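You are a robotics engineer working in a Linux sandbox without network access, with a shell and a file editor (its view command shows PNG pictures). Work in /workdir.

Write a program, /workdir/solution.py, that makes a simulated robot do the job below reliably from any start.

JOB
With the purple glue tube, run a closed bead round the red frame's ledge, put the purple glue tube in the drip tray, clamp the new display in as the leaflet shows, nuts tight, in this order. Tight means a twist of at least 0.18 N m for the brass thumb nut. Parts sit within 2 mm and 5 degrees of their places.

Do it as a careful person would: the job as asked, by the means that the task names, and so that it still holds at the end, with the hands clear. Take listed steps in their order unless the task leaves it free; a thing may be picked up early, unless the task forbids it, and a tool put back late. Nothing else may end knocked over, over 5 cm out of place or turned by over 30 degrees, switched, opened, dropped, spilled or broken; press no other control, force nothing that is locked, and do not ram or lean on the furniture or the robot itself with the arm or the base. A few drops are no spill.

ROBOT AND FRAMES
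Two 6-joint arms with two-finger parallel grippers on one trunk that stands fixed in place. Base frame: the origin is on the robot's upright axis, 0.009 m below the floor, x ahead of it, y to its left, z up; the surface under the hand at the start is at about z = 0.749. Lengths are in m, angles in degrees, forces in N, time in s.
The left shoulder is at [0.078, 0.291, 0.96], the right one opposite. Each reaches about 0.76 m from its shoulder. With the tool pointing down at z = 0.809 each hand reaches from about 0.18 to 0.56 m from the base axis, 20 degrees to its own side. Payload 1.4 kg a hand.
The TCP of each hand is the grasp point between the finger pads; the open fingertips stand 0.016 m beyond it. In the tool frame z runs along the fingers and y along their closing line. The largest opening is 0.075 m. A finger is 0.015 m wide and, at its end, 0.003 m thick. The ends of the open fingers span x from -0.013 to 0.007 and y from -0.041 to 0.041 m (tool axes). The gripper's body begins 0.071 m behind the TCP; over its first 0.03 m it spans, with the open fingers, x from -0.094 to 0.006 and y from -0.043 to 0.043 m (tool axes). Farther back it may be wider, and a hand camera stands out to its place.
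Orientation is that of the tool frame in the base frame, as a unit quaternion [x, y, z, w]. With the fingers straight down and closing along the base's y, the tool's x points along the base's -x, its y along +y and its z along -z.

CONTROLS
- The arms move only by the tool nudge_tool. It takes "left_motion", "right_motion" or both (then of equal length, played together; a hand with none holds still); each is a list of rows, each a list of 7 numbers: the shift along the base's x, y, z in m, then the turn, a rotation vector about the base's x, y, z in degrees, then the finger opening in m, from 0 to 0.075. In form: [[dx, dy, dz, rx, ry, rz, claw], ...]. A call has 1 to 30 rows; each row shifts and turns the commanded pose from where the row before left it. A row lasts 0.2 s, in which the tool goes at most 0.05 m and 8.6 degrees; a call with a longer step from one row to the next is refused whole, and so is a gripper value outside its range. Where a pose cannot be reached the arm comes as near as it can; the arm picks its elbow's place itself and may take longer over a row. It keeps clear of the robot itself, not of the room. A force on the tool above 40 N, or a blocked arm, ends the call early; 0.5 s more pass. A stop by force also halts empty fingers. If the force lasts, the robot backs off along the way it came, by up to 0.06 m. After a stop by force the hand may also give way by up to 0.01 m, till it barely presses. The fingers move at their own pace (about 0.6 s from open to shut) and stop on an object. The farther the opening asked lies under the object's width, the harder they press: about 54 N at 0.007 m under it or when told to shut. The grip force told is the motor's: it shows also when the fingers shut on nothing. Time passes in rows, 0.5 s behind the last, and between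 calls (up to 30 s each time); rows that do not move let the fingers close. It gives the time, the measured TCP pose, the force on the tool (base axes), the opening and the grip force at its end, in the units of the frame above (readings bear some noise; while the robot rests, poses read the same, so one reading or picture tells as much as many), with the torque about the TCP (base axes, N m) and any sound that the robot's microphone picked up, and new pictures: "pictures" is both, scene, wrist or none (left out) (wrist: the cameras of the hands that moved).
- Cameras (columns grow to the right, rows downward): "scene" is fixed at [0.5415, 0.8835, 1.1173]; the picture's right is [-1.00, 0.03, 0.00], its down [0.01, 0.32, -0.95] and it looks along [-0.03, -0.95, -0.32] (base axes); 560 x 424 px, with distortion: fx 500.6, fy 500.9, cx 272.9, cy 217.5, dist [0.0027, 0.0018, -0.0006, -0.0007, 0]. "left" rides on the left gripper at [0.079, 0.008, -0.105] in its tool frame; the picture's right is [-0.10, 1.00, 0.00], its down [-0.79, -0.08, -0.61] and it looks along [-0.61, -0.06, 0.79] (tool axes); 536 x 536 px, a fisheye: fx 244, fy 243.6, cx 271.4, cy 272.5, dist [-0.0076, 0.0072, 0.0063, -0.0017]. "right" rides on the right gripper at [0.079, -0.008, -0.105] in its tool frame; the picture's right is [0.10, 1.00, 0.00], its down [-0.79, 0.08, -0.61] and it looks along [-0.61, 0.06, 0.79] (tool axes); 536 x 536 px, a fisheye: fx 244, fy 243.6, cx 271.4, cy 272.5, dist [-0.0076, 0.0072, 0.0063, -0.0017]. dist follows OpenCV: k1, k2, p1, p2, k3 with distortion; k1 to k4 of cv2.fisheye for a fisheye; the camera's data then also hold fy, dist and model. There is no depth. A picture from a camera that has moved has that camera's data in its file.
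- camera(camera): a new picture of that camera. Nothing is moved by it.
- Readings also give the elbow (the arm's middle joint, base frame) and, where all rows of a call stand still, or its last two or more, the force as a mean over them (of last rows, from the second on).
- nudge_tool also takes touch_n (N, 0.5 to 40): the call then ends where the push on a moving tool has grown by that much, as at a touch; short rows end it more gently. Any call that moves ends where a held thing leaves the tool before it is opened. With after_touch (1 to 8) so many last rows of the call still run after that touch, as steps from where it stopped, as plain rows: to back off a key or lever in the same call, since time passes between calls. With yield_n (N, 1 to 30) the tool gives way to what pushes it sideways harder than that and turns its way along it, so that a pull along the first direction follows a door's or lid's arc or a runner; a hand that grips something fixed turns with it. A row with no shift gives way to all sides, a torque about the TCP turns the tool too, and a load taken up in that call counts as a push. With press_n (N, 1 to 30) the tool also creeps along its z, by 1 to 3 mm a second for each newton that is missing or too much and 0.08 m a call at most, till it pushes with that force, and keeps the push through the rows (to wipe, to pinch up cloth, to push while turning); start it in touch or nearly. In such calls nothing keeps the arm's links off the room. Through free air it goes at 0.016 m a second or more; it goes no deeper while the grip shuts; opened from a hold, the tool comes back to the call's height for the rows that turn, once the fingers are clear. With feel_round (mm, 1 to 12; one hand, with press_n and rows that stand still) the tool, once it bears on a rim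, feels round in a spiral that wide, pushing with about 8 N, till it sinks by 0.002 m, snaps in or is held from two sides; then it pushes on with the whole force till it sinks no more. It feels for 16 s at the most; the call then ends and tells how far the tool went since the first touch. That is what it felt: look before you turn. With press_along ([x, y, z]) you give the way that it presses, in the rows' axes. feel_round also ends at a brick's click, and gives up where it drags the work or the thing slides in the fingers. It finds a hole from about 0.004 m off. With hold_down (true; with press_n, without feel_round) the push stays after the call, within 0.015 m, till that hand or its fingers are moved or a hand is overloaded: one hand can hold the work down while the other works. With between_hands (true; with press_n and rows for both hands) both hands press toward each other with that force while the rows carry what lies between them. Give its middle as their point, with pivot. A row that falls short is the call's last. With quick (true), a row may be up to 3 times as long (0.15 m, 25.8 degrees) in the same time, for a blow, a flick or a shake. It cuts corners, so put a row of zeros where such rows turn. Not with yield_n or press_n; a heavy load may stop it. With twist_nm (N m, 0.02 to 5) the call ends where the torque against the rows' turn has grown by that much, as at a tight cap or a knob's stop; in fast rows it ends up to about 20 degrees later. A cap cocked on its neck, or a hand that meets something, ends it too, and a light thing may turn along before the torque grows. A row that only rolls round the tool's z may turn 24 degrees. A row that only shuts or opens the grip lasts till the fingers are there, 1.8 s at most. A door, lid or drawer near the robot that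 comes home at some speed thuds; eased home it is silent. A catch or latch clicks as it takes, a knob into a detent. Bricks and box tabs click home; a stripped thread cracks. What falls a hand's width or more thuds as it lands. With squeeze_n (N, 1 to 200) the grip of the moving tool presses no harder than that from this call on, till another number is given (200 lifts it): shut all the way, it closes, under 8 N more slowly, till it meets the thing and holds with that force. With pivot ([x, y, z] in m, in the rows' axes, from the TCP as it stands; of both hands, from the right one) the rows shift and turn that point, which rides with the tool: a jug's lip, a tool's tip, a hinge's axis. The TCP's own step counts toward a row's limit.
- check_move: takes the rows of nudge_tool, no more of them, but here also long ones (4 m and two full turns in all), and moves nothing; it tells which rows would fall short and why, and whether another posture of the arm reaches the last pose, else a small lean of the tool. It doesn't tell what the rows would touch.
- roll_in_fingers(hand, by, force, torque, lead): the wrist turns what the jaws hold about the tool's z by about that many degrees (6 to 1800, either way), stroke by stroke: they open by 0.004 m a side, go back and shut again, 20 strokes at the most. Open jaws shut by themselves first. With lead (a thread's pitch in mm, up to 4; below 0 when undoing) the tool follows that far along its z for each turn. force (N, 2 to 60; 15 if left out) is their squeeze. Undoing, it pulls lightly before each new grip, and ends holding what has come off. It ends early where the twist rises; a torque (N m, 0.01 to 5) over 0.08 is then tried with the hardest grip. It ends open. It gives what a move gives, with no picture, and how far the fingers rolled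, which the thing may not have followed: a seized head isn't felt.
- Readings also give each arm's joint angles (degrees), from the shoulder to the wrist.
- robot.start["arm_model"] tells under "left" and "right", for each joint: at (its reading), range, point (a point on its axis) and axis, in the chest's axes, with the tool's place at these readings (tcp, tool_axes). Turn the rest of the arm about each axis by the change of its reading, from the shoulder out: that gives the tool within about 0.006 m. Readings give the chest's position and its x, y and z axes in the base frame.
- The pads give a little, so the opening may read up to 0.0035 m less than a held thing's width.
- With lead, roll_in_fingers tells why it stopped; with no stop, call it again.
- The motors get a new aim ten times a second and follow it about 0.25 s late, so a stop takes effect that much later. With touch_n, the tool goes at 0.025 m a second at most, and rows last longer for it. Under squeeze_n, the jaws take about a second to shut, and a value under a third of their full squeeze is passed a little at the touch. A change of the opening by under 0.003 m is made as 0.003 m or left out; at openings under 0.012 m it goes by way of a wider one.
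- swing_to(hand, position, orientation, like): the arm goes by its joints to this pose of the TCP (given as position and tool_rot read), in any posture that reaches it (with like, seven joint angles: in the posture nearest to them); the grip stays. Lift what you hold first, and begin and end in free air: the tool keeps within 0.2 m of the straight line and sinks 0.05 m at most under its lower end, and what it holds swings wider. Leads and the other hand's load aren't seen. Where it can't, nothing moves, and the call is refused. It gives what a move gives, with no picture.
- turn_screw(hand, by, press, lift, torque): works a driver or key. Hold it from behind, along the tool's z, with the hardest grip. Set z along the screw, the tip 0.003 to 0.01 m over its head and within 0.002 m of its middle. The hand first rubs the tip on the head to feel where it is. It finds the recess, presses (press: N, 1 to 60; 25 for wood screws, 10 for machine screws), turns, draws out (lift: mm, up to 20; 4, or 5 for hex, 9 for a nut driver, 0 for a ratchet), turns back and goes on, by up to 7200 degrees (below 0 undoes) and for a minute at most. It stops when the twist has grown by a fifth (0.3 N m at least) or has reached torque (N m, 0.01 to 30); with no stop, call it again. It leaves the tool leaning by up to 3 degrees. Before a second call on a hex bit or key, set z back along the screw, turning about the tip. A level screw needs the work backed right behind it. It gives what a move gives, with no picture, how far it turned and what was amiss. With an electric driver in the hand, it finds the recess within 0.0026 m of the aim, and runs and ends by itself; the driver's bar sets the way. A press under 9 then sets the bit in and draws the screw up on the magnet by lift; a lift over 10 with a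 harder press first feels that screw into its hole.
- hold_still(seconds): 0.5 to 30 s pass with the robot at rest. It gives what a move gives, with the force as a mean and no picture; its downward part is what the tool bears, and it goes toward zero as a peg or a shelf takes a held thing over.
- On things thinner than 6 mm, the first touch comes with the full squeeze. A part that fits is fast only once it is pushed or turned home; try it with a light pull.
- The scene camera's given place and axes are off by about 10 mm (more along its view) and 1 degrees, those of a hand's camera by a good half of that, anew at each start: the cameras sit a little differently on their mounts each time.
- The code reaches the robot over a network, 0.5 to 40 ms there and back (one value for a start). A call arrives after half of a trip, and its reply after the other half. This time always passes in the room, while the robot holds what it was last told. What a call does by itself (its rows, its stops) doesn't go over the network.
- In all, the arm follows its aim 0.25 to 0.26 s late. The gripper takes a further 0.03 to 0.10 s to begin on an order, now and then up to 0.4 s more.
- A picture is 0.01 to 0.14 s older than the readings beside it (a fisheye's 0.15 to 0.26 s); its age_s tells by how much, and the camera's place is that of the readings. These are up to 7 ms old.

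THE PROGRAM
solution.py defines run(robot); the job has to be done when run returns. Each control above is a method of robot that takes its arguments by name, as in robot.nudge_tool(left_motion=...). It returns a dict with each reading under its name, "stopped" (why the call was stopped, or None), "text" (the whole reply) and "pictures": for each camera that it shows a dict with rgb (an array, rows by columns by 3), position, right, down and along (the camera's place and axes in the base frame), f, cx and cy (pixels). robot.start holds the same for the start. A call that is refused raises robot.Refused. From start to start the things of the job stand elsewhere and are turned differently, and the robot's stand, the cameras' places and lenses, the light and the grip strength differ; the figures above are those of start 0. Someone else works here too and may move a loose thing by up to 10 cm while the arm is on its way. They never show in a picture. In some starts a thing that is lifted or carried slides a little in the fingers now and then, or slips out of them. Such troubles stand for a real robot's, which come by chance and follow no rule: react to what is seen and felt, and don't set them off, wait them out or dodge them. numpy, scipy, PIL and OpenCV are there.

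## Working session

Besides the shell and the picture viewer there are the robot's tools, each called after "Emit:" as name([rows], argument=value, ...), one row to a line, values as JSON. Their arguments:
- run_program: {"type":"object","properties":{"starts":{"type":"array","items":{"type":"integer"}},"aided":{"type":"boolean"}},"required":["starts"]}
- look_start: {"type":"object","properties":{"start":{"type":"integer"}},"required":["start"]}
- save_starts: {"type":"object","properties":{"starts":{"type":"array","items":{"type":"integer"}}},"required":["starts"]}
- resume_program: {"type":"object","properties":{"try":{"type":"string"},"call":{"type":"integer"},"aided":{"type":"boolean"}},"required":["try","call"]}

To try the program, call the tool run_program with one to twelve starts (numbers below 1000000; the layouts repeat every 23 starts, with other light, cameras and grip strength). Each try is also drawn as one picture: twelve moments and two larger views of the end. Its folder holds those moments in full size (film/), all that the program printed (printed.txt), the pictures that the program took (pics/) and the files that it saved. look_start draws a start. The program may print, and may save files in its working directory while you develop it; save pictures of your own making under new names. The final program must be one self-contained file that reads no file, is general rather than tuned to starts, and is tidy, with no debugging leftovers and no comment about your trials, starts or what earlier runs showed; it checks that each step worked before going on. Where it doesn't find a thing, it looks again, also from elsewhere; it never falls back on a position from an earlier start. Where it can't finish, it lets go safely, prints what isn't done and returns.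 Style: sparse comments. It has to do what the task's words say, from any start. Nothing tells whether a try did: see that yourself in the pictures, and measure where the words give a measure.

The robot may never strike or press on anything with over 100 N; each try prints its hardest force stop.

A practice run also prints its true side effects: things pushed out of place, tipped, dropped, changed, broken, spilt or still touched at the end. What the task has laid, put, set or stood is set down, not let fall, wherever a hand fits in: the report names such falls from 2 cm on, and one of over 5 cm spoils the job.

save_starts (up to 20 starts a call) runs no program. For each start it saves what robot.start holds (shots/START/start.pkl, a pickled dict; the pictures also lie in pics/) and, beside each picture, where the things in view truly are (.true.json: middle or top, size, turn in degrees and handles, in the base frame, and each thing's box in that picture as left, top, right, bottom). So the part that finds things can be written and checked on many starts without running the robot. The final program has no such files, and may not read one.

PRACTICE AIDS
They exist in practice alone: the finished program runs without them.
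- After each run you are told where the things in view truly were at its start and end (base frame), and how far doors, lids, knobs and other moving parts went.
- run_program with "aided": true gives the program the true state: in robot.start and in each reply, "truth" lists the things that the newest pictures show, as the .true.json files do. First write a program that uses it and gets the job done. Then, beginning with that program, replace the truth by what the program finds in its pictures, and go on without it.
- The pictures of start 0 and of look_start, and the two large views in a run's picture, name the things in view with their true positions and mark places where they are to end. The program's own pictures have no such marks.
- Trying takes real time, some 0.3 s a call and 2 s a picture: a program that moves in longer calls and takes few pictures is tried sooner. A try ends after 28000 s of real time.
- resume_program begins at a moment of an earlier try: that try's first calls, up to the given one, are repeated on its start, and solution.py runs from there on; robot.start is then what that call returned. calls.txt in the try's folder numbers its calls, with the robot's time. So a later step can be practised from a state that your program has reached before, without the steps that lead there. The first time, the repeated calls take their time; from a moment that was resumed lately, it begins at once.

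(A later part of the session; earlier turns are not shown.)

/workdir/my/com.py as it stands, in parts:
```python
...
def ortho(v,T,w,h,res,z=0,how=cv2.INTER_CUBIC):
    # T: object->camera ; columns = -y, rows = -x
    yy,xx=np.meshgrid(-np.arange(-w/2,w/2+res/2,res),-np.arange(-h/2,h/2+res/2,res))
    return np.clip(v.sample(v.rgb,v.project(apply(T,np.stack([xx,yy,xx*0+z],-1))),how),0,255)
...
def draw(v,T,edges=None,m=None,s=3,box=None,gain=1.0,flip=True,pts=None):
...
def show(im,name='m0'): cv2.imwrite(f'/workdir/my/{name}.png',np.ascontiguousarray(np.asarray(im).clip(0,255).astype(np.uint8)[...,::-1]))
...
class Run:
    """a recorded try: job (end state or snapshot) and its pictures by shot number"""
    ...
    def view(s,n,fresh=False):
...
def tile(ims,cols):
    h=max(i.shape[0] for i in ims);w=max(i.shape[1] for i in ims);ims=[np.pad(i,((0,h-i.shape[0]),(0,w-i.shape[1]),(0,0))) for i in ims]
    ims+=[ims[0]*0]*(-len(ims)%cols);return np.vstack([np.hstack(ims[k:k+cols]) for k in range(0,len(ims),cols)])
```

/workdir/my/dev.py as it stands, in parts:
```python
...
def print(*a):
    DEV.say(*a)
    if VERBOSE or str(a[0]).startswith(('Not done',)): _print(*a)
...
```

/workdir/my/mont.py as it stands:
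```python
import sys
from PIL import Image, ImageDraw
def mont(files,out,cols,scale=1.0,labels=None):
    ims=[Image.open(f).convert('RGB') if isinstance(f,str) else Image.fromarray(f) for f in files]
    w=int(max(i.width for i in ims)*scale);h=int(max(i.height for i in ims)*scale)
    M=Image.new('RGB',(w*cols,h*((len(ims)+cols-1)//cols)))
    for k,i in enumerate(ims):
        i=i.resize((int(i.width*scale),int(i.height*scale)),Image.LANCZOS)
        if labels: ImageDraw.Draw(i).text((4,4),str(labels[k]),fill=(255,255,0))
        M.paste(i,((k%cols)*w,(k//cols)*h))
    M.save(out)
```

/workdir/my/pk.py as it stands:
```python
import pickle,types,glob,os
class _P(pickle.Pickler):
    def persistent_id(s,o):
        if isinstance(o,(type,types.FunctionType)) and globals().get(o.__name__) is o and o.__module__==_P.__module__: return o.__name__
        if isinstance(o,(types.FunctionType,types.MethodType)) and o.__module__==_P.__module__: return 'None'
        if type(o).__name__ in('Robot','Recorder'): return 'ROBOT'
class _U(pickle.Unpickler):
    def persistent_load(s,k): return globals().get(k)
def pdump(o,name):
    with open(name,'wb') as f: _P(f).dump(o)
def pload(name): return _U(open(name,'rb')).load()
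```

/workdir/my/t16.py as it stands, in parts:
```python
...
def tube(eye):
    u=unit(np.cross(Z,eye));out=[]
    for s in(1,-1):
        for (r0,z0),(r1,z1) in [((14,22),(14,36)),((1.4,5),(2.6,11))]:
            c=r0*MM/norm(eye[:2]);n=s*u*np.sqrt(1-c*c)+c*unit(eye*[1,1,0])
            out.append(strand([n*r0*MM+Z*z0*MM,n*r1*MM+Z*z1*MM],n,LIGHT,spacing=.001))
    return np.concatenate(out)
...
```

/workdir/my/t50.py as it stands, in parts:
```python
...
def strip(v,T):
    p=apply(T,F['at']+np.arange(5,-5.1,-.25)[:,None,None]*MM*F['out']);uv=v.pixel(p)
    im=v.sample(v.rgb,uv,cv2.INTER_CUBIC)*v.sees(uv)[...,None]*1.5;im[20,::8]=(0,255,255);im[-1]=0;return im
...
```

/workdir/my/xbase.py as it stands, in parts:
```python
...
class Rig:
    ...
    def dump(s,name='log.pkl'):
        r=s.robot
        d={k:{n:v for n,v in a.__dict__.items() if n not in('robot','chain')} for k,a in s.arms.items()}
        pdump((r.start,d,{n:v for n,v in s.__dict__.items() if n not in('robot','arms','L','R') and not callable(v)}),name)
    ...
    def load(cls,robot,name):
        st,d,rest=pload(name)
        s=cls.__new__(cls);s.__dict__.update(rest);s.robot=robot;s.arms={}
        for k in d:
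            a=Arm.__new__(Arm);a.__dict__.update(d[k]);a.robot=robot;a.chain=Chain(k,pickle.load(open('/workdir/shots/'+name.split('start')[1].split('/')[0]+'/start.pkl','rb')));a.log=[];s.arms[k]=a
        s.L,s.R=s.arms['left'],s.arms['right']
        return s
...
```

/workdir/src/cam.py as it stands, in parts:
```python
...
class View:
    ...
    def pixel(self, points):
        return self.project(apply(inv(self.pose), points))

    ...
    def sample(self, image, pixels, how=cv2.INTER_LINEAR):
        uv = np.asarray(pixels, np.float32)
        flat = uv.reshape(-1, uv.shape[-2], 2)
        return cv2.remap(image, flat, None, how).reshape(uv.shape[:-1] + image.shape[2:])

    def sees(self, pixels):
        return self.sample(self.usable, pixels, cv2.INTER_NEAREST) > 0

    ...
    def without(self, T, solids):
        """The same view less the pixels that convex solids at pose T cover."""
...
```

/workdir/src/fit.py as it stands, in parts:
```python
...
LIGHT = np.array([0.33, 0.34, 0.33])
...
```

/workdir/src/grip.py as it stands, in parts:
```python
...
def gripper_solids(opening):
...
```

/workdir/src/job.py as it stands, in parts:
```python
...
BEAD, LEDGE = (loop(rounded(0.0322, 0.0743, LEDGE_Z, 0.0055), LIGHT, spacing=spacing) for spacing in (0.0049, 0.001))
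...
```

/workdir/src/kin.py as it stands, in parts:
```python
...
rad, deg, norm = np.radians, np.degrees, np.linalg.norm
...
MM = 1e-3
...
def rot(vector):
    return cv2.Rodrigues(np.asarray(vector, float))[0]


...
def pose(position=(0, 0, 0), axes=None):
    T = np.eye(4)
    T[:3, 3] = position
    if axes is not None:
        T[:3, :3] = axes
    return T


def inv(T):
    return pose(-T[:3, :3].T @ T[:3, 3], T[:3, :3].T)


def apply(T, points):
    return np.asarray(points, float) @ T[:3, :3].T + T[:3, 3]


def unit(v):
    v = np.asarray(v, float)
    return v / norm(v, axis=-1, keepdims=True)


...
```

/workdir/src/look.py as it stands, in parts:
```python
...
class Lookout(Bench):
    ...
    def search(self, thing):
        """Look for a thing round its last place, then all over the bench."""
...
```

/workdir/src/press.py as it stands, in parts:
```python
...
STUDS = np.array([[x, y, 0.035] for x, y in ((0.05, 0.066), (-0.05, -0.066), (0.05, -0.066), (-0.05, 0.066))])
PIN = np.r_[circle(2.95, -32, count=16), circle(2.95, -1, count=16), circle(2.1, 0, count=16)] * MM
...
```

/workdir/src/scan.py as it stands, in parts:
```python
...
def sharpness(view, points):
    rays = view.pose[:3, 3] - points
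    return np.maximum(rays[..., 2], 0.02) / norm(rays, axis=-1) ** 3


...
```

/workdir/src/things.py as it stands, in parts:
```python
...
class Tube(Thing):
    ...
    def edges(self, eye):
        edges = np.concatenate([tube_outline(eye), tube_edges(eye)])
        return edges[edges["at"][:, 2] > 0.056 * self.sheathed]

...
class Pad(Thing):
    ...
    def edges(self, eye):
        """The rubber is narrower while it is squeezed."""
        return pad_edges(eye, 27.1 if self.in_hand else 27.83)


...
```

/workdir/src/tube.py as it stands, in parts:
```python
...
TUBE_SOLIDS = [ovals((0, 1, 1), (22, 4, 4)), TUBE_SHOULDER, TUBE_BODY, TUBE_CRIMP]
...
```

View /workdir/my/m0.png

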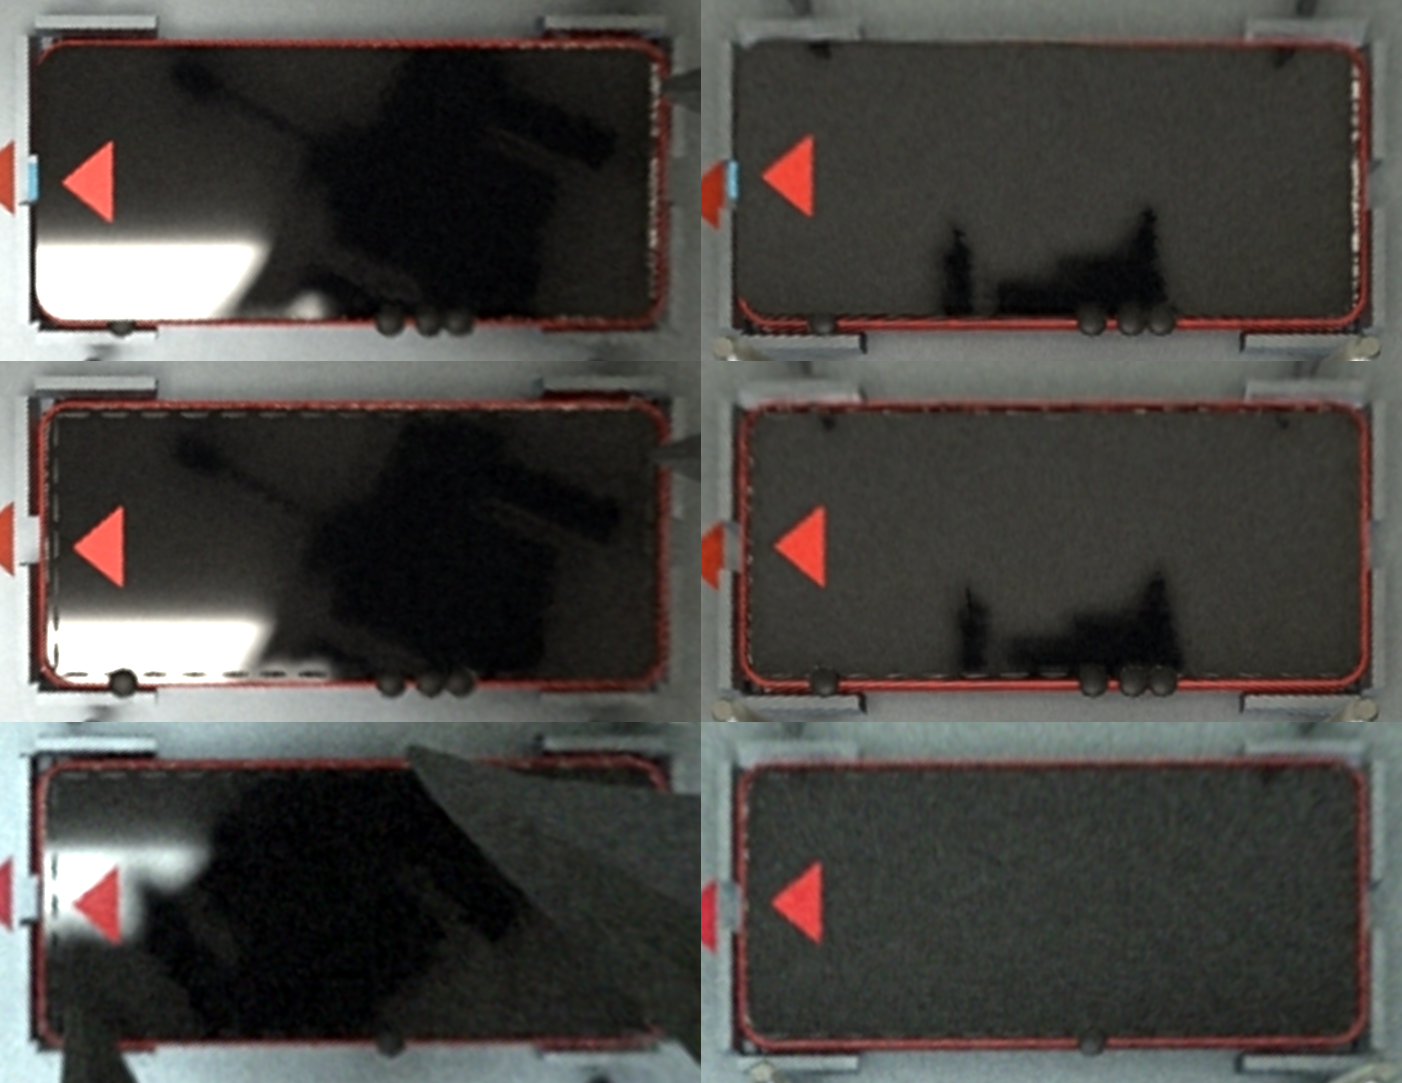

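```bash
cd /workdir && cat my/bd.py | head -30; cat > my/ds.py <<'E'
import sys; sys.path.insert(0,'my')
from com import *
import re
# per dose: outward offset / height at the last measure, number of measures, worst outward offset
for s in sys.argv[1:]:
    out=[];ms=[]
    for l in open(f'runs/{s}/detail.txt'):
        if 'measure' in l and 'tube' in l: ms.append(np.array(re.search(r' at \[([^]]*)',l)[1].split(),float))
        if ' dose ' in l:
            k=int(l.split()[2]);o=[(m[:3]-BEAD['at'][k]*1000)@BEAD['out'][k] for m in ms]
            out.append(f'{k}:{o[-1]:.1f}'+(f'({max(o[:-1],key=abs):.0f})' if len(o)>1 else ''));ms=[]
        if 'paleness' in l: out.append('\n  '+l.strip()[:70]+'\n');ms=[]
    print(s,*out)
E
python3 my/ds.py 043_start8 043_start2; python3 -c "
import sys; sys.path.insert(0,'my')
from com import *
print([(k,*np.round(b[:2]*1000).astype(int).tolist()) for k,b in enumerate(BEAD['at'])][::4])"
```

```text
# bead statistics of a run
from com import *
import re
for name in sys.argv[1:]:
    L=open(f'/workdir/runs/{name}/detail.txt').read().split('\n');rows=[];n=0
    for l in L:
        if 'measure glue' in l: at=np.array(re.search(r' at \[(.*?)\]',l)[1].split(),float);n+=1
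        if '] frame' in l: fr=np.array(re.search(r'\[([^\[]*?)\]$',l)[1].split(),float)
        if '] dose' in l:
            w=l.split();k=int(w[2]);p=apply(inv(pose([*fr[:2],0],rot(Z*rad(fr[2])))),at[:3])-BEAD['at'][k]*1000
            rows.append([k,int(w[0][1:-1]),n,p@BEAD['out'][k],p@BEAD['along'][k],p[2],float(w[3]),float(w[4])*1000,*fr]);n=0
    r=np.array(rows);print(name,len(r),'measures %.2f'%r[:,2].mean(),'out,along,z,force,open: mean',r[:,3:8].mean(0),'sd',r[:,3:8].std(0),'max',abs(r[:,3:6]).max(0),'frame',r[-1,8:])
    if len(sys.argv)==2: np.set_printoptions(precision=1);print(r[[*range(24,31),*range(65,72)]])
043_start8 0:-0.5(0) 1:0.2 2:-0.3 3:0.2 4:-0.7 5:-0.5 6:-0.2 7:-0.5 8:-0.5 9:-0.0 10:-0.0 11:-0.3 12:-0.0 13:-0.9 14:0.4 15:0.1 16:-0.4 17:0.2 18:0.4 19:-0.5 20:-0.2 21:-0.9 22:0.4 23:-0.2 24:-0.5 25:0.6 26:0.5 27:0.2 28:0.3 29:-0.1 30:0.3 31:0.3 32:0.0 33:0.3 34:0.6 35:0.5 36:-0.1 37:0.8 38:0.7 39:0.5 40:0.4 41:0.0(1) 42:0.1 43:0.0 44:1.0 45:-0.2 46:0.6(2) 47:1.0 48:0.5 49:0.8 50:-0.1(1) 51:0.9 52:-0.2(1) 53:0.2 54:0.1 55:0.1 56:-0.0 57:-0.7 58:-0.6(-2) 59:-0.1 60:-0.1 61:-0.6 62:-0.6 63:0.1 64:0.3 65:-0.3 66:0.1 67:-0.8 68:-0.5 69:0.3 70:-0.7 71:-0.5(-2) 72:-0.2 73:-0.4(-1) 74:0.5 75:0.0 76:0.8 77:0.3 78:-0.1 79:0.7 80:0.1(1) 81:0.5 82:0.6 83:0.4(1) 84:-0.1 
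  [233] paleness [21.1 28.6 38.3 48.  54.5] 67 near [21.4 23.6 31. ]

043_start2 0:0.4(-2) 1:-1.2 2:-0.9 3:-0.6(-2) 4:0.4 5:-0.0 6:-0.7 7:-0.0 8:0.1 9:0.2 10:-0.3 11:-0.2 12:-0.4 13:0.5 14:-0.8 15:-0.2 16:0.2 17:-0.4 18:0.6 19:-0.2 20:0.7 21:-0.3 22:-0.6 23:-0.2 24:-1.0 25:-0.9(-2) 26:0.5 27:-0.4 28:-0.2 29:-0.5 30:-0.2 31:-0.4 32:0.0 33:0.1 34:0.2 35:-0.2 36:0.0 37:0.3 38:-0.3 39:0.2 40:0.2 41:-0.3 42:-0.7 43:-0.6 44:0.5 45:-0.5 46:0.2 47:0.5 48:-0.3 49:0.2 50:-0.7 51:0.1 52:-0.7 53:-0.5 54:-0.7 55:0.5 56:0.4 57:0.8 58:0.2 59:0.1 60:0.1 61:0.1 62:0.4 63:-0.2 64:0.1 65:0.3 66:-0.3 67:0.1(1) 68:0.0 69:0.2 70:-0.1 71:0.0 72:0.4 73:-0.3 74:0.0 75:0.0 76:0.3 77:0.2 78:0.2 79:0.4 80:0.6 81:0.9 82:0.5 83:0.4 84:0.4 
  [221] paleness [27.9 41.7 54.3 61.7 63.9] 128 near [16.3 18.8 27. ]
 25:0.3(0) 26:-0.2 27:-0.6 28:-0.3 
  [247] paleness [27.4 43.2 58.2 76.2 78.9] 117 near [12.9 19.2 23.9]
 22:0.1(2) 23:0.2 24:0.0 25:0.6 26:-0.9 27:-0.2 28:-0.1 29:0.0 
  [281] paleness [26.2 41.4 56.4 62.1 63.9] 127 near [17.2 18.9 27.8]
 25:0.5(-1) 26:0.2 63:-0.1(1) 64:0.5 
  [311] paleness [27.1 46.3 58.4 70.4 73.2] 114 near [13.3 19.6 24.3]
 22:-0.3(-64) 23:-0.3 24:0.4 25:-0.5 26:-0.8 27:-0.2(-2) 28:-0.5 55:-2.0(-3) 56:-0.2(-2) 
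  [357] paleness [26.9 46.  60.4 68.9 74.1] 114 near [13.7 19.3 24.3]
 22:-0.3(-4) 23:-0.4 24:-0.7 25:-0.4 26:-0.2 27:-0.9 31:0.0(1) 33:0.8(-0) 35:0.5(0) 55:-0.7(-2) 56:-0.1 
  [407] paleness [24.6 45.9 55.4 65.1 68.1] 116 near [14.1 18.8 24.3]
 22:-0.3(0) 23:1.0(1) 24:-0.3(0)
[(0, 32, 71), (4, 13, 74), (8, -6, 74), (12, -26, 74), (16, -32, 59), (20, -32, 39), (24, -32, 19), (28, -32, 0), (32, -32, -20), (36, -32, -39), (40, -32, -59), (44, -25, -74), (48, -6, -74), (52, 14, -74), (56, 32, -71), (60, 32, -51), (64, 32, -32), (68, 32, -12), (72, 32, 8), (76, 32, 27), (80, 32, 47), (84, 32, 66)]
```

```bash
cd /workdir/my && python3 bd.py 043_start{1,2,3,6,7,8,9,10,12,15,19,20} | sed -E 's/out,along,z,force,open//; s/ +/ /g'; cd ..; grep -h paleness runs/043_start{1,3,6,7,9,10,12,15,19,20}/detail.txt | cut -c1-70; cat > my/gl.py <<'E'
import sys; sys.path.insert(0,'my')
from com import *
ims=[]
for a in sys.argv[1:]:
    s,*ns=a.split(':');r=Run('043_start'+s)
    for n in map(int,ns):
        v=r.view(n);T=inv(v.pose)@r.job.press.pose
        ims.append(ortho(v,T,.175,.09,.00025,.0062)*1.5);print(s,n,inv(T)[:3,3]*1000)
show(tile(ims,2))
E
python3 my/gl.py 8:225:224 2:211:210:237:236
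```

```text
[219] paleness [23.2 29.3 37.7 47.5 53.1] 275 near [16.6 21.  31.9]
[241] paleness [18.4 25.4 32.  49.7 58.7] 211 near [19.8 23.2 33.6]
[265] paleness [ 19.3  26.   34.7 104.5 110.3] 262 near [20.6 21.6 31.
[303] paleness [ 19.7  26.1  34.1  66.  111.1] 261 near [20.4 21.4 31.
[351] paleness [18.3 28.  41.  46.5 51. ] 211 near [19.8 22.5 30.9]
[259] paleness [ 21.   26.3  33.3  43.4 100. ] 74 near [ 0.  28.6 35.8
[279] paleness [ 20.5  26.1  34.3  44.6 100. ] 74 near [ 0.  29.1 33.3
[299] paleness [22.2 26.7 34.6 42.1 46.2] 67 near [25.5 28.3 35.6]
[233] paleness [21.2 30.3 39.4 46.3 54. ] 274 near [19.9 22.2 30. ]
[245] paleness [15.8 23.4 35.3 42.9 50.4] 211 near [21.3 25.8 41.7]
[233] paleness [ 19.9  37.9  48.3  56.5 100. ] 201 near [ 0.  23.  32.
[253] paleness [20.1 37.9 47.  56.8 58.9] 184 near [21.6 23.2 30.6]
[245] paleness [21.6 28.3 47.9 69.4 80. ] 129 near [13.6 15.5 25.6]
[273] paleness [21.5 27.9 43.5 57.9 71.4] 129 near [13.8 16.6 26.2]
[293] paleness [21.3 27.7 41.5 54.8 64.7] 130 near [14.5 16.7 25.5]
[313] paleness [22.1 28.1 41.3 54.2 60.3] 131 near [14.7 16.7 25.9]
[231] paleness [18.5 24.  32.1 42.8 47. ] 57 near [23.  26.5 38.2]
[253] paleness [24.4 31.3 37.7 53.4 63.7] 274 near [21.7 22.5 36. ]
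[275] paleness [23.7 30.9 38.  48.7 53.8] 212 near [21.3 22.4 35.9]
8 225 [-140.06   25.36  102.3 ]
8 224 [-159.85 -259.54  273.66]
2 211 [-152.71   36.5   103.3 ]
2 210 [  69.37 -233.2   222.41]
2 237 [-152.54   36.77  104.04]
2 236 [  69.31 -233.19  222.95]Traceback (most recent call last):
  File "/workdir/my/bd.py", line 10, in <module>
    w=l.split();k=int(w[2]);p=apply(inv(pose([*fr[:2],0],rot(Z*rad(fr[2])))),at[:3])-BEAD['at'][k]*1000
                                                                             ^^
NameError: name 'at' is not defined
```

View /workdir/my/m0.png

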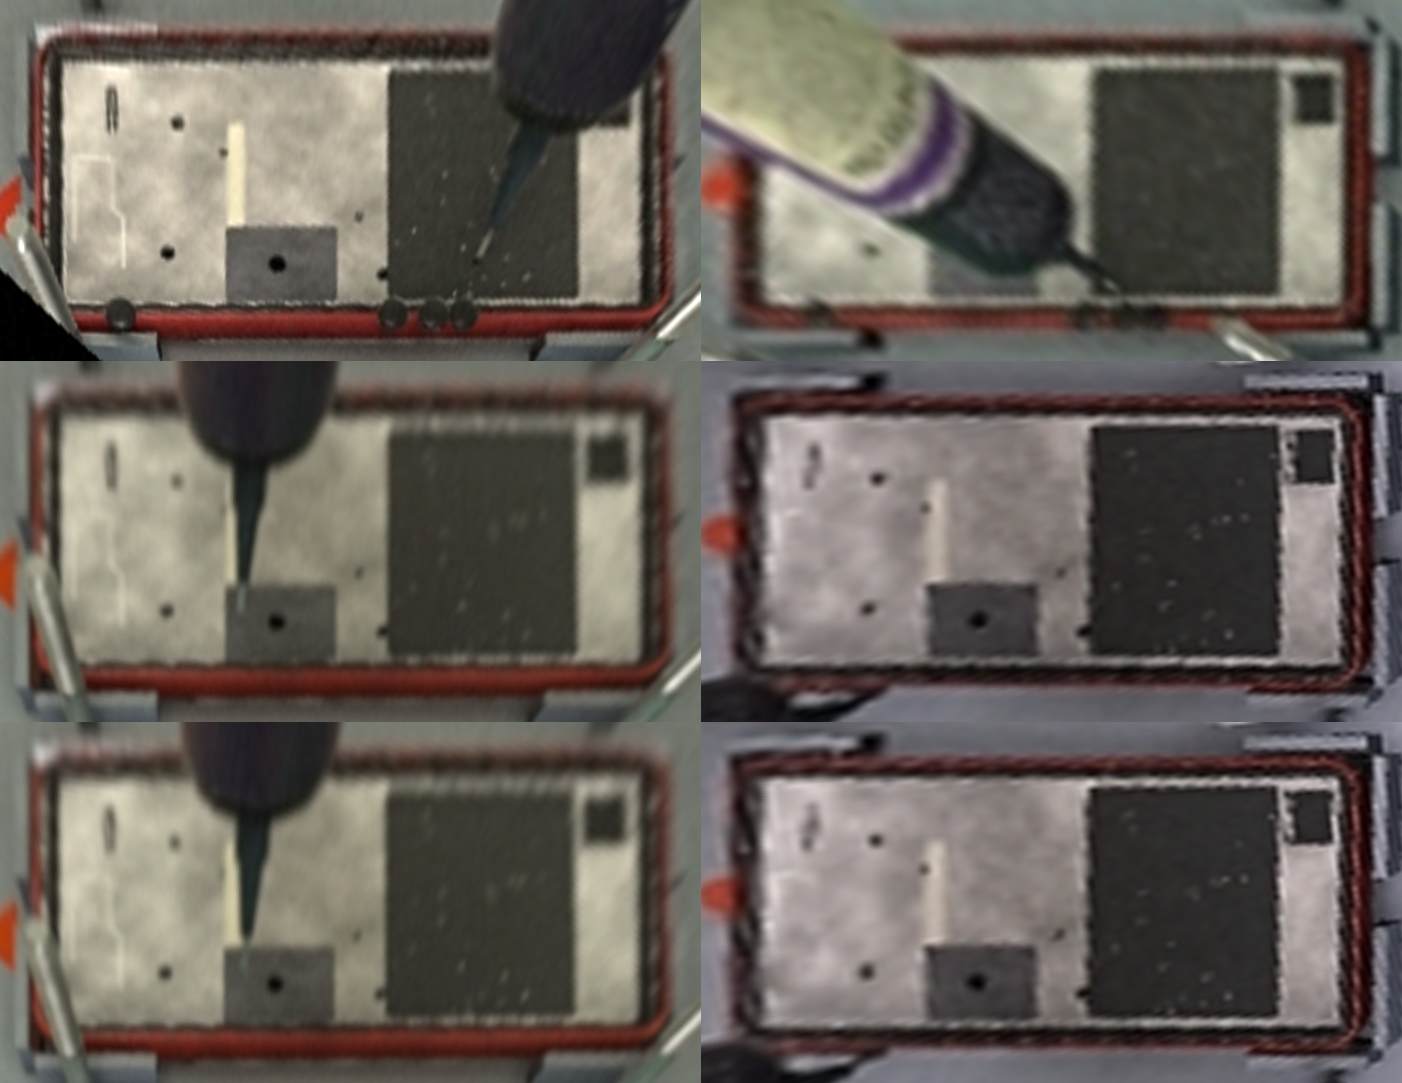

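```bash
cd /workdir && grep -n "def sharpness" -A6 src/*.py; cat > my/gp.py <<'E'
import sys; sys.path.insert(0,'my')
from com import *
import re
OFF=np.arange(-4,5.1,.25);D={}
st=cdist(LEDGE['at'],BEAD['at']).argmin(1)
for s in (1,2,3,6,7,8,9,10,12,15,19,20):
    r=Run(f'043_start{s}');job=r.job;k=-1;rows=[];lap=0
    for l in open(r.dir+'/detail.txt'):
        if '] dose' in l and not lap: k=int(l.split()[2])
        if 'paleness' in l: lap+=1
        if '== step 1' in l: break
        if '] frame' in l:
            n=int(l[1:l.index(']')]);fr=np.array(re.search(r'\[([^\[]*?)\]$',l.strip())[1].split(),float)
            F=job.press.pose@pose([*fr[:2]*MM,0],rot(Z*rad(fr[2])))
            if k<84 and k%4: continue
            for m in (n-1,n):
                v=r.view(m);h=r.view(n)
                if h.load is None: continue
                v=v.without(h.load,TUBE_SOLIDS).without(job.press.pose,STUDS[:,None]+PIN).without(h.tool,gripper_solids(h.opening))
                P=apply(F,LEDGE['at']-np.multiply.outer(OFF,LEDGE['out'])*MM);uv=v.pixel(P)
                sight=apply(inv(F),v.pose[:3,3])-LEDGE['at']
                rows.append(dict(n=m,own=m==n,k=k,lap=lap,rgb=v.sample(v.rgb,uv).astype(np.float16),ok=v.sees(uv).all(0),sharp=sharpness(v,P[16]),slope=(sight*LEDGE['out']).sum(1)/sight[:,2]))
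    D[s]=rows
pickle.dump((OFF,st,D),open('my/gp.pkl','wb'))
E
python3 my/gp.py; cat > my/gq.py <<'E'
import sys; sys.path.insert(0,'my')
from com import *
OFF,st,D=pickle.load(open('my/gp.pkl','rb'))
np.set_printoptions(precision=0)
print('off',OFF[8:30:2]*10)
for s in (2,15,8):
  for nm,lo,hi in (('near',1,9),('mid',-.4,.4),('far',-9,-1)):
    for glued in (0,1):
        P=[]
        for r in D[s]:
            if not r['own']: continue
            sel=r['ok']&(r['slope']>lo)&(r['slope']<hi)&(((st<r['k']-1)&(st>0)) if glued else ((st>r['k']+2)&(st<83)))
            c=r['rgb'].astype(float)[:,sel,0];P.append(c/c[24:32].max(0))
        P=np.concatenate(P,1);print(s,nm,glued,(np.median(P,1)[8:30:2]*100).astype(int))
E
python3 my/gq.py
```

```text
src/scan.py:14:def sharpness(view, points):
src/scan.py-15-    rays = view.pose[:3, 3] - points
src/scan.py-16-    return np.maximum(rays[..., 2], 0.02) / norm(rays, axis=-1) ** 3
src/scan.py-17-
src/scan.py-18-
src/scan.py-19-def slopes(views, points):
src/scan.py-20-    """Colour gradient over a level grid, blended from all views."""
off [-20. -15. -10.  -5.   0.   5.  10.  15.  20.  25.  30.]
2 near 0 [ 70  73  77  82  89  94  99 100 100  95  87]
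2 near 1 [94 97 96 91 83 76 72 77 85 93 95]
2 mid 0 [ 71  68  70  73  77  79  83  87  94 100  96]
2 mid 1 [60 51 40 31 27 27 33 50 71 88 96]
2 far 0 [ 77  84  89  93  96  98  99 100 100  97  98]
2 far 1 [40 39 40 43 48 56 65 75 84 91 95]
15 near 0 [ 64  66  67  69  76  86  96 101 100  90  76]
15 near 1 [89 97 99 94 84 68 50 44 61 85 92]
15 mid 0 [66 65 69 71 73 72 78 82 90 99 95]
15 mid 1 [58 50 39 32 31 31 31 43 75 96 96]
15 far 0 [ 74  86  95 100 102 102 101 100 100  97  96]
15 far 1 [33 31 28 26 26 28 38 54 72 87 94]
8 near 0 [ 62  66  72  80  89  96 100 101 100  92  78]
8 near 1 [81 85 83 72 61 52 49 59 77 93 93]
8 mid 0 [64 71 79 86 90 92 91 92 94 98 99]
8 mid 1 [57 44 32 27 26 26 31 49 78 95 97]
8 far 0 [ 73  84  92  96  99  99 100 100 100  97  97]
8 far 1 [31 28 26 26 29 35 45 59 75 89 95]
```

```bash
cd /workdir && cat > my/gq.py <<'E'
import sys; sys.path.insert(0,'my')
from com import *
OFF,st,D=pickle.load(open('my/gp.pkl','rb'))
np.set_printoptions(precision=0)
def pale(r):
    c=ndimage.uniform_filter1d(r['rgb'].astype(float)@TINT,3,axis=1,mode='wrap')
    return c[A:B].min(0)/(1+ndimage.median_filter(c[26:32].max(0),31,mode='wrap'))
for TINT,A,B in ((LIGHT,18,19),(X,18,19),(X,16,21)):
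  print(TINT*100,A,B)
  for s in D:
    out=[]
    for own,lo,hi in ((1,.9,9),(1,-9,.9),(0,.9,9),(0,-9,.9)):
      P=[[],[]]
      for r in D[s]:
        if r['own']!=own: continue
        p=pale(r);sel=ndimage.minimum_filter(r['ok'],17,mode='wrap')&(r['slope']>lo)&(r['slope']<hi)&(r['sharp']>(12 if own else 0))
        P[1]+=list(p[sel&(st<r['k']-1)&(st>0)]);P[0]+=list(p[sel&(st>r['k']+2)&(st<83)])
      out.append('%3d %3d | %3d %3d'%(*np.percentile(P[1]+[0],[50,98])*100,*np.percentile(P[0]+[0],[2,50])*100))
    if s in (2,15,12,8,9): print('%2d'%s,*out,sep='     ')
E
python3 my/gq.py; python3 my/gl.py 6:261:260:299:298
```

```text
[33. 34. 33.] 18 19
 2      58  81 |  77  87      42  68 |  60  95       0   0 |   0   0      42  64 |  77 100
 8      42  73 |  79  94      27  47 |  59  95       0   0 |   0   0      48  71 |  77  99
 9      41  51 |  82  92      26  50 |  72  98       0   0 |   0   0      47  72 |  77  99
12      55  73 |  83  95      38  60 |  70  97       0   0 |   0   0      54  68 |  78 102
15      53  92 |  62  79      24  42 |  50 102       0   0 |   0   0      47  66 |  77 101
[100.   0.   0.] 18 19
 2      75 109 |  88  99      44  71 |  61  96       0   0 |   0   0      44  66 |  79 102
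 8      52  93 |  90 104      29  48 |  59  96       0   0 |   0   0      55  74 |  82 102
 9      49  59 |  85 101      27  50 |  72 100       0   0 |   0   0      51  74 |  80 102
12      69  92 |  87 105      42  63 |  72  98       0   0 |   0   0      57  71 |  82 104
15      72 121 |  76  96      26  43 |  52 104       0   0 |   0   0      50  69 |  80 103
[100.   0.   0.] 16 21
 2      71  99 |  80  92      38  64 |  55  94       0   0 |   0   0      34  53 |  77 100
 8      48  72 |  81  98      27  42 |  55  96       0   0 |   0   0      48  66 |  79 101
 9      44  53 |  80  95      25  45 |  68  99       0   0 |   0   0      41  57 |  77 100
12      67  88 |  87 101      38  56 |  70  96       0   0 |   0   0      48  62 |  80 103
15      52  97 |  62  86      24  36 |  44 102       0   0 |   0   0      42  55 |  78 102
6 261 [ -6.64  57.56 117.56]
6 260 [  -5.62 -207.47  260.69]
6 299 [ -7.16  58.13 118.2 ]
6 298 [  -5.73 -207.44  260.97]
```

View /workdir/my/m0.png

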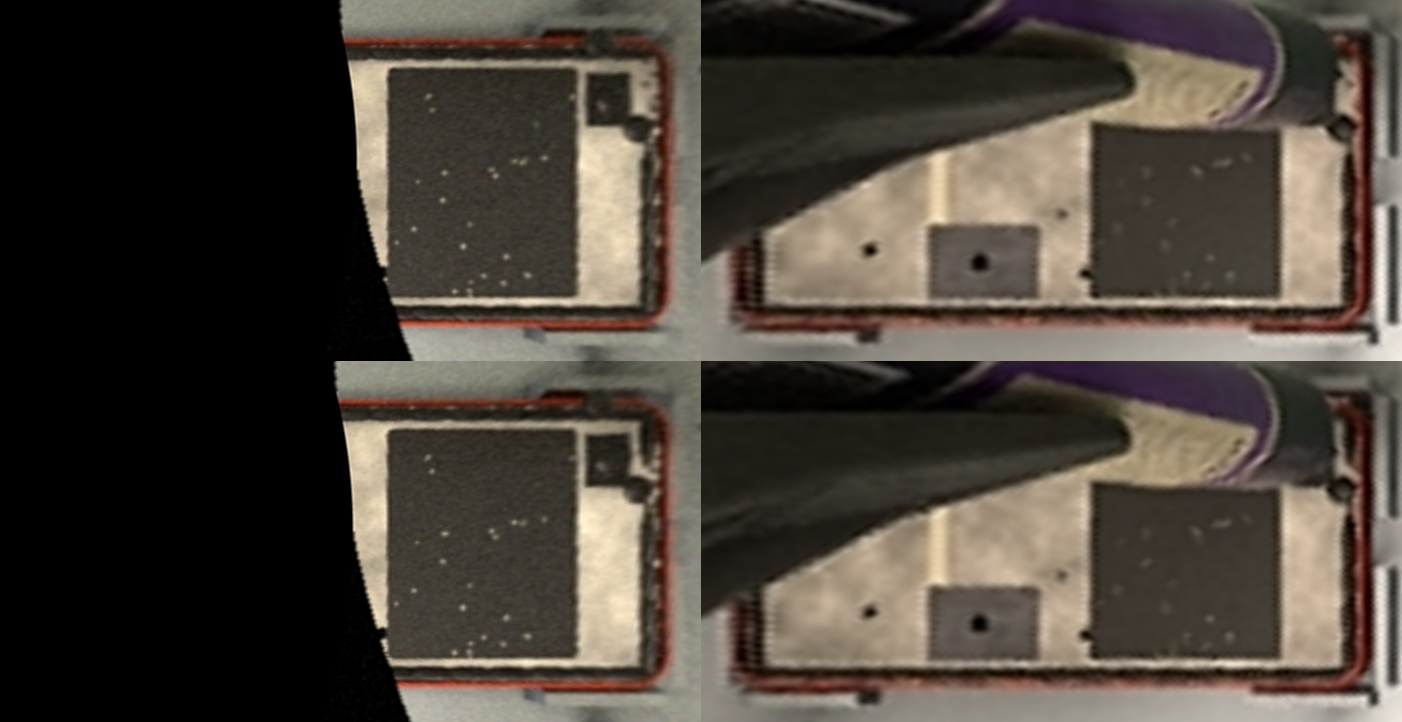

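```bash
cd /workdir && cat > my/gm.py <<'E'
import sys; sys.path.insert(0,'my')
from com import *
import glob
ims=[]
for d in sorted(glob.glob(f'runs/{sys.argv[1]}_*')):
    r=Run(d[5:]);job=r.job;L=open(r.dir+'/detail.txt').read().split('\n')
    e=[int(l[1:l.index(']')]) for l in L if 'paleness' in l]
    if not e: continue
    yy,xx=np.meshgrid(-np.arange(-.087,.087,.0005),-np.arange(-.044,.044,.0005));P=apply(job.press.pose,np.stack([xx,yy,xx*0+.0062],-1));S=0;W=1e-9
    for n in range(e[-1]-14,e[-1]+1,2):
        v=r.view(n);v=v.without(v.load,TUBE_SOLIDS).without(job.press.pose,STUDS[:,None]+PIN);uv=v.pixel(P)
        w=(v.sees(uv)*sharpness(v,P)**4)[...,None];S=S+w*v.sample(v.rgb,uv);W=W+w
    im=S/W;im=(im*190/np.percentile(im,85)).clip(0,255).astype(np.uint8);cv2.putText(im,d.split('start')[1],(220,95),0,.6,(255,255,0));ims.append(im)
show(tile(ims,3))
E
python3 my/gm.py 043; cd my; sed -i "s/if 'measure glue' in l/if 'measure' in l and 'glue' in l/" bd.py; python3 bd.py 043_start{1,2,3,6,7,8,9,10,12,15,19,20} | sed -E 's/out,along,z,force,open//; s/ +/ /g; s/043_start//'
```

```text
1 85 measures 1.07 : mean [ 0.09 -0.31 1.96 22.09 16.72] sd [0.39 0.56 0.3 0.38 0.14] max [0.8 1.61 2.67] frame [ 0.3 -0. -0.3]
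2 124 measures 1.61 : mean [-0.02 -0.27 1.98 24.28 15.9 ] sd [0.41 0.59 0.3 5.31 1.65] max [1. 1.69 2.67] frame [-0. 0.4 0.2]
3 85 measures 1.20 : mean [ 0.01 -0.3 1.85 21.18 17.17] sd [0.44 0.6 0.38 0.36 0.07] max [1. 1.64 2.87] frame [ 0.1 -0.5 -0.1]
6 91 measures 1.73 : mean [ 0.08 -0.25 1.93 22.4 16.16] sd [0.41 0.72 0.26 1.36 0.86] max [1. 1.78 2.87] frame [-0.8 -0.1 0.2]
7 87 measures 1.51 : mean [ 0.09 -0.26 1.88 22.17 15.57] sd [0.39 0.66 0.36 0.79 0.57] max [0.9 1.75 2.77] frame [0.2 0.2 0.5]
8 85 measures 1.15 : mean [ 0.17 -0.13 1.87 21.84 16.2 ] sd [0.4 0.63 0.36 0.43 0.03] max [0.91 1.61 2.67] frame [-0.2 -0.5 -0.2]
9 85 measures 1.15 : mean [ 0.02 -0.27 1.92 22.19 17.06] sd [0.38 0.64 0.37 0.34 0.14] max [0.96 1.82 2.77] frame [ 0. -0.4 0.2]
10 85 measures 1.22 : mean [ 0.06 -0.17 1.95 21.53 15.34] sd [0.4 0.79 0.31 0.39 0.77] max [1.06 2.07 2.77] frame [-0.5 -0.1 -0.1]
12 86 measures 1.26 : mean [-0.04 -0.28 1.9 22.03 16.95] sd [0.37 0.6 0.3 0.47 0.21] max [0.88 1.6 2.67] frame [-0.4 0.8 0.1]
15 92 measures 1.50 : mean [-0.01 -0.31 1.96 22.28 16.14] sd [0.42 0.62 0.34 1.67 0.77] max [1. 1.7 2.67] frame [-0.1 0.4 0.3]
19 85 measures 1.14 : mean [ 0.02 -0.08 1.91 21.15 16.62] sd [0.48 0.68 0.26 0.61 0.1 ] max [1.1 1.8 2.47] frame [-0.4 -0.2 -0. ]
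20 87 measures 1.37 : mean [ 0.1 -0.17 1.94 22. 16.39] sd [0.39 0.75 0.26 0.71 0.04] max [0.86 2.33 2.57] frame [-0.4 -0.1 0.2]
```

View /workdir/my/m0.png

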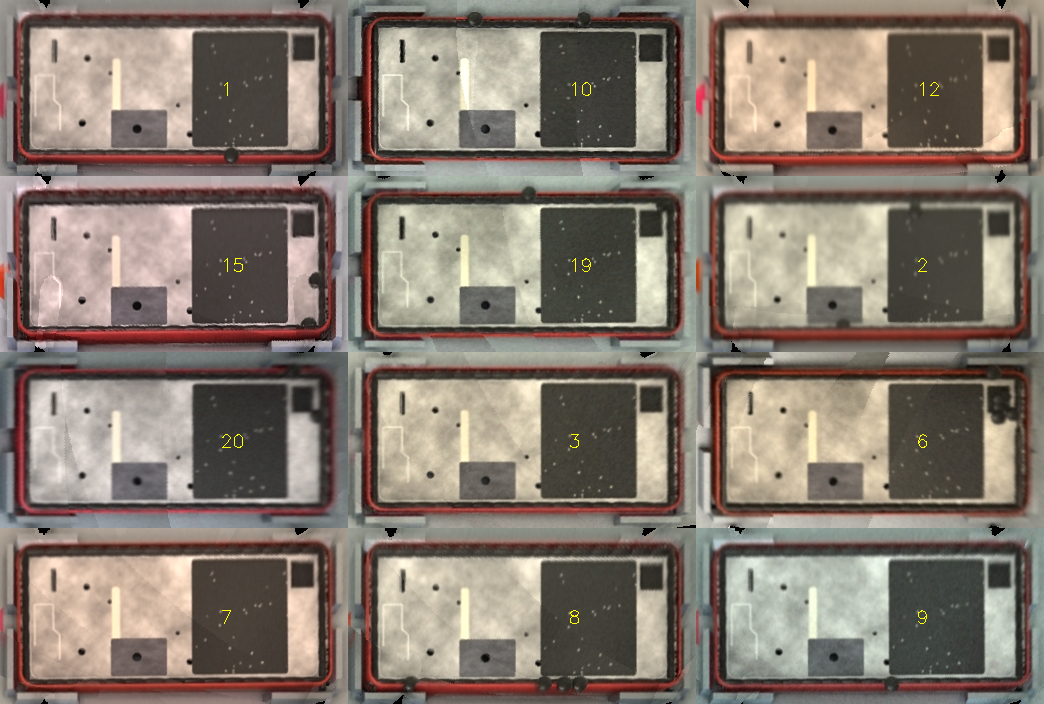

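```bash
cd /workdir && cat > my/gw.py <<'E'
import sys; sys.path.insert(0,'my')
from com import *
np.set_printoptions(precision=0)
ims=[]
for s in (6,15,19,20,1,3,7,9,10,12,2,8):
    r=Run(f'043_start{s}');L=open(r.dir+'/detail.txt').read().split('\n');n=[int(l[1:l.index(']')]) for l in L if '] dose 52' in l][0]
    P=inv(r.job.press.pose);w,h=r.view(n-1),r.view(n);tip=apply(P,h.load[:3,3]);a,b=apply(P,w.pose[:3,3])-tip,apply(P,h.pose[:3,3])-tip
    print(s,a*1000,'elev',round(deg(math.asin(unit(a)[2]))),b*1000,'angle',round(deg(math.acos(unit(a)@unit(b)))))
    if s in(6,15,19,20): ims+=[draw(v,inv(v.pose)@h.load,lambda e:(E:=r.job.tube.edges(e))[E['at'][:,2]<.04],s=4,box=80) for v in (w,h)]
show(tile(ims,4))
E
python3 my/gw.py
```

```text
6 [ -20. -133.  253.] elev 62 [-23. 152.  92.] angle 86
15 [ -58. -128.  249.] elev 61 [-139.   12.   67.] angle 58
19 [-197. -175.  265.] elev 45 [-63. 113.  91.] angle 74
20 [ -18. -126.  254.] elev 63 [-34. 130.  95.] angle 80
1 [  -4. -230.  264.] elev 49 [-127.    8.   91.] angle 66
3 [-132. -203.  263.] elev 47 [-99.  94. 105.] angle 70
7 [ -58. -129.  251.] elev 60 [-106.   57.   80.] angle 63
9 [ -59. -128.  253.] elev 61 [-120.   58.   92.] angle 61
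10 [-215. -125.  286.] elev 49 [-24. 110.  82.] angle 74
12 [  27. -230.  263.] elev 49 [-122.  -38.   84.] angle 59
2 [  55. -160.  214.] elev 52 [-130.   12.   71.] angle 81
8 [-173. -185.  265.] elev 46 [-122.   47.   69.] angle 56
```

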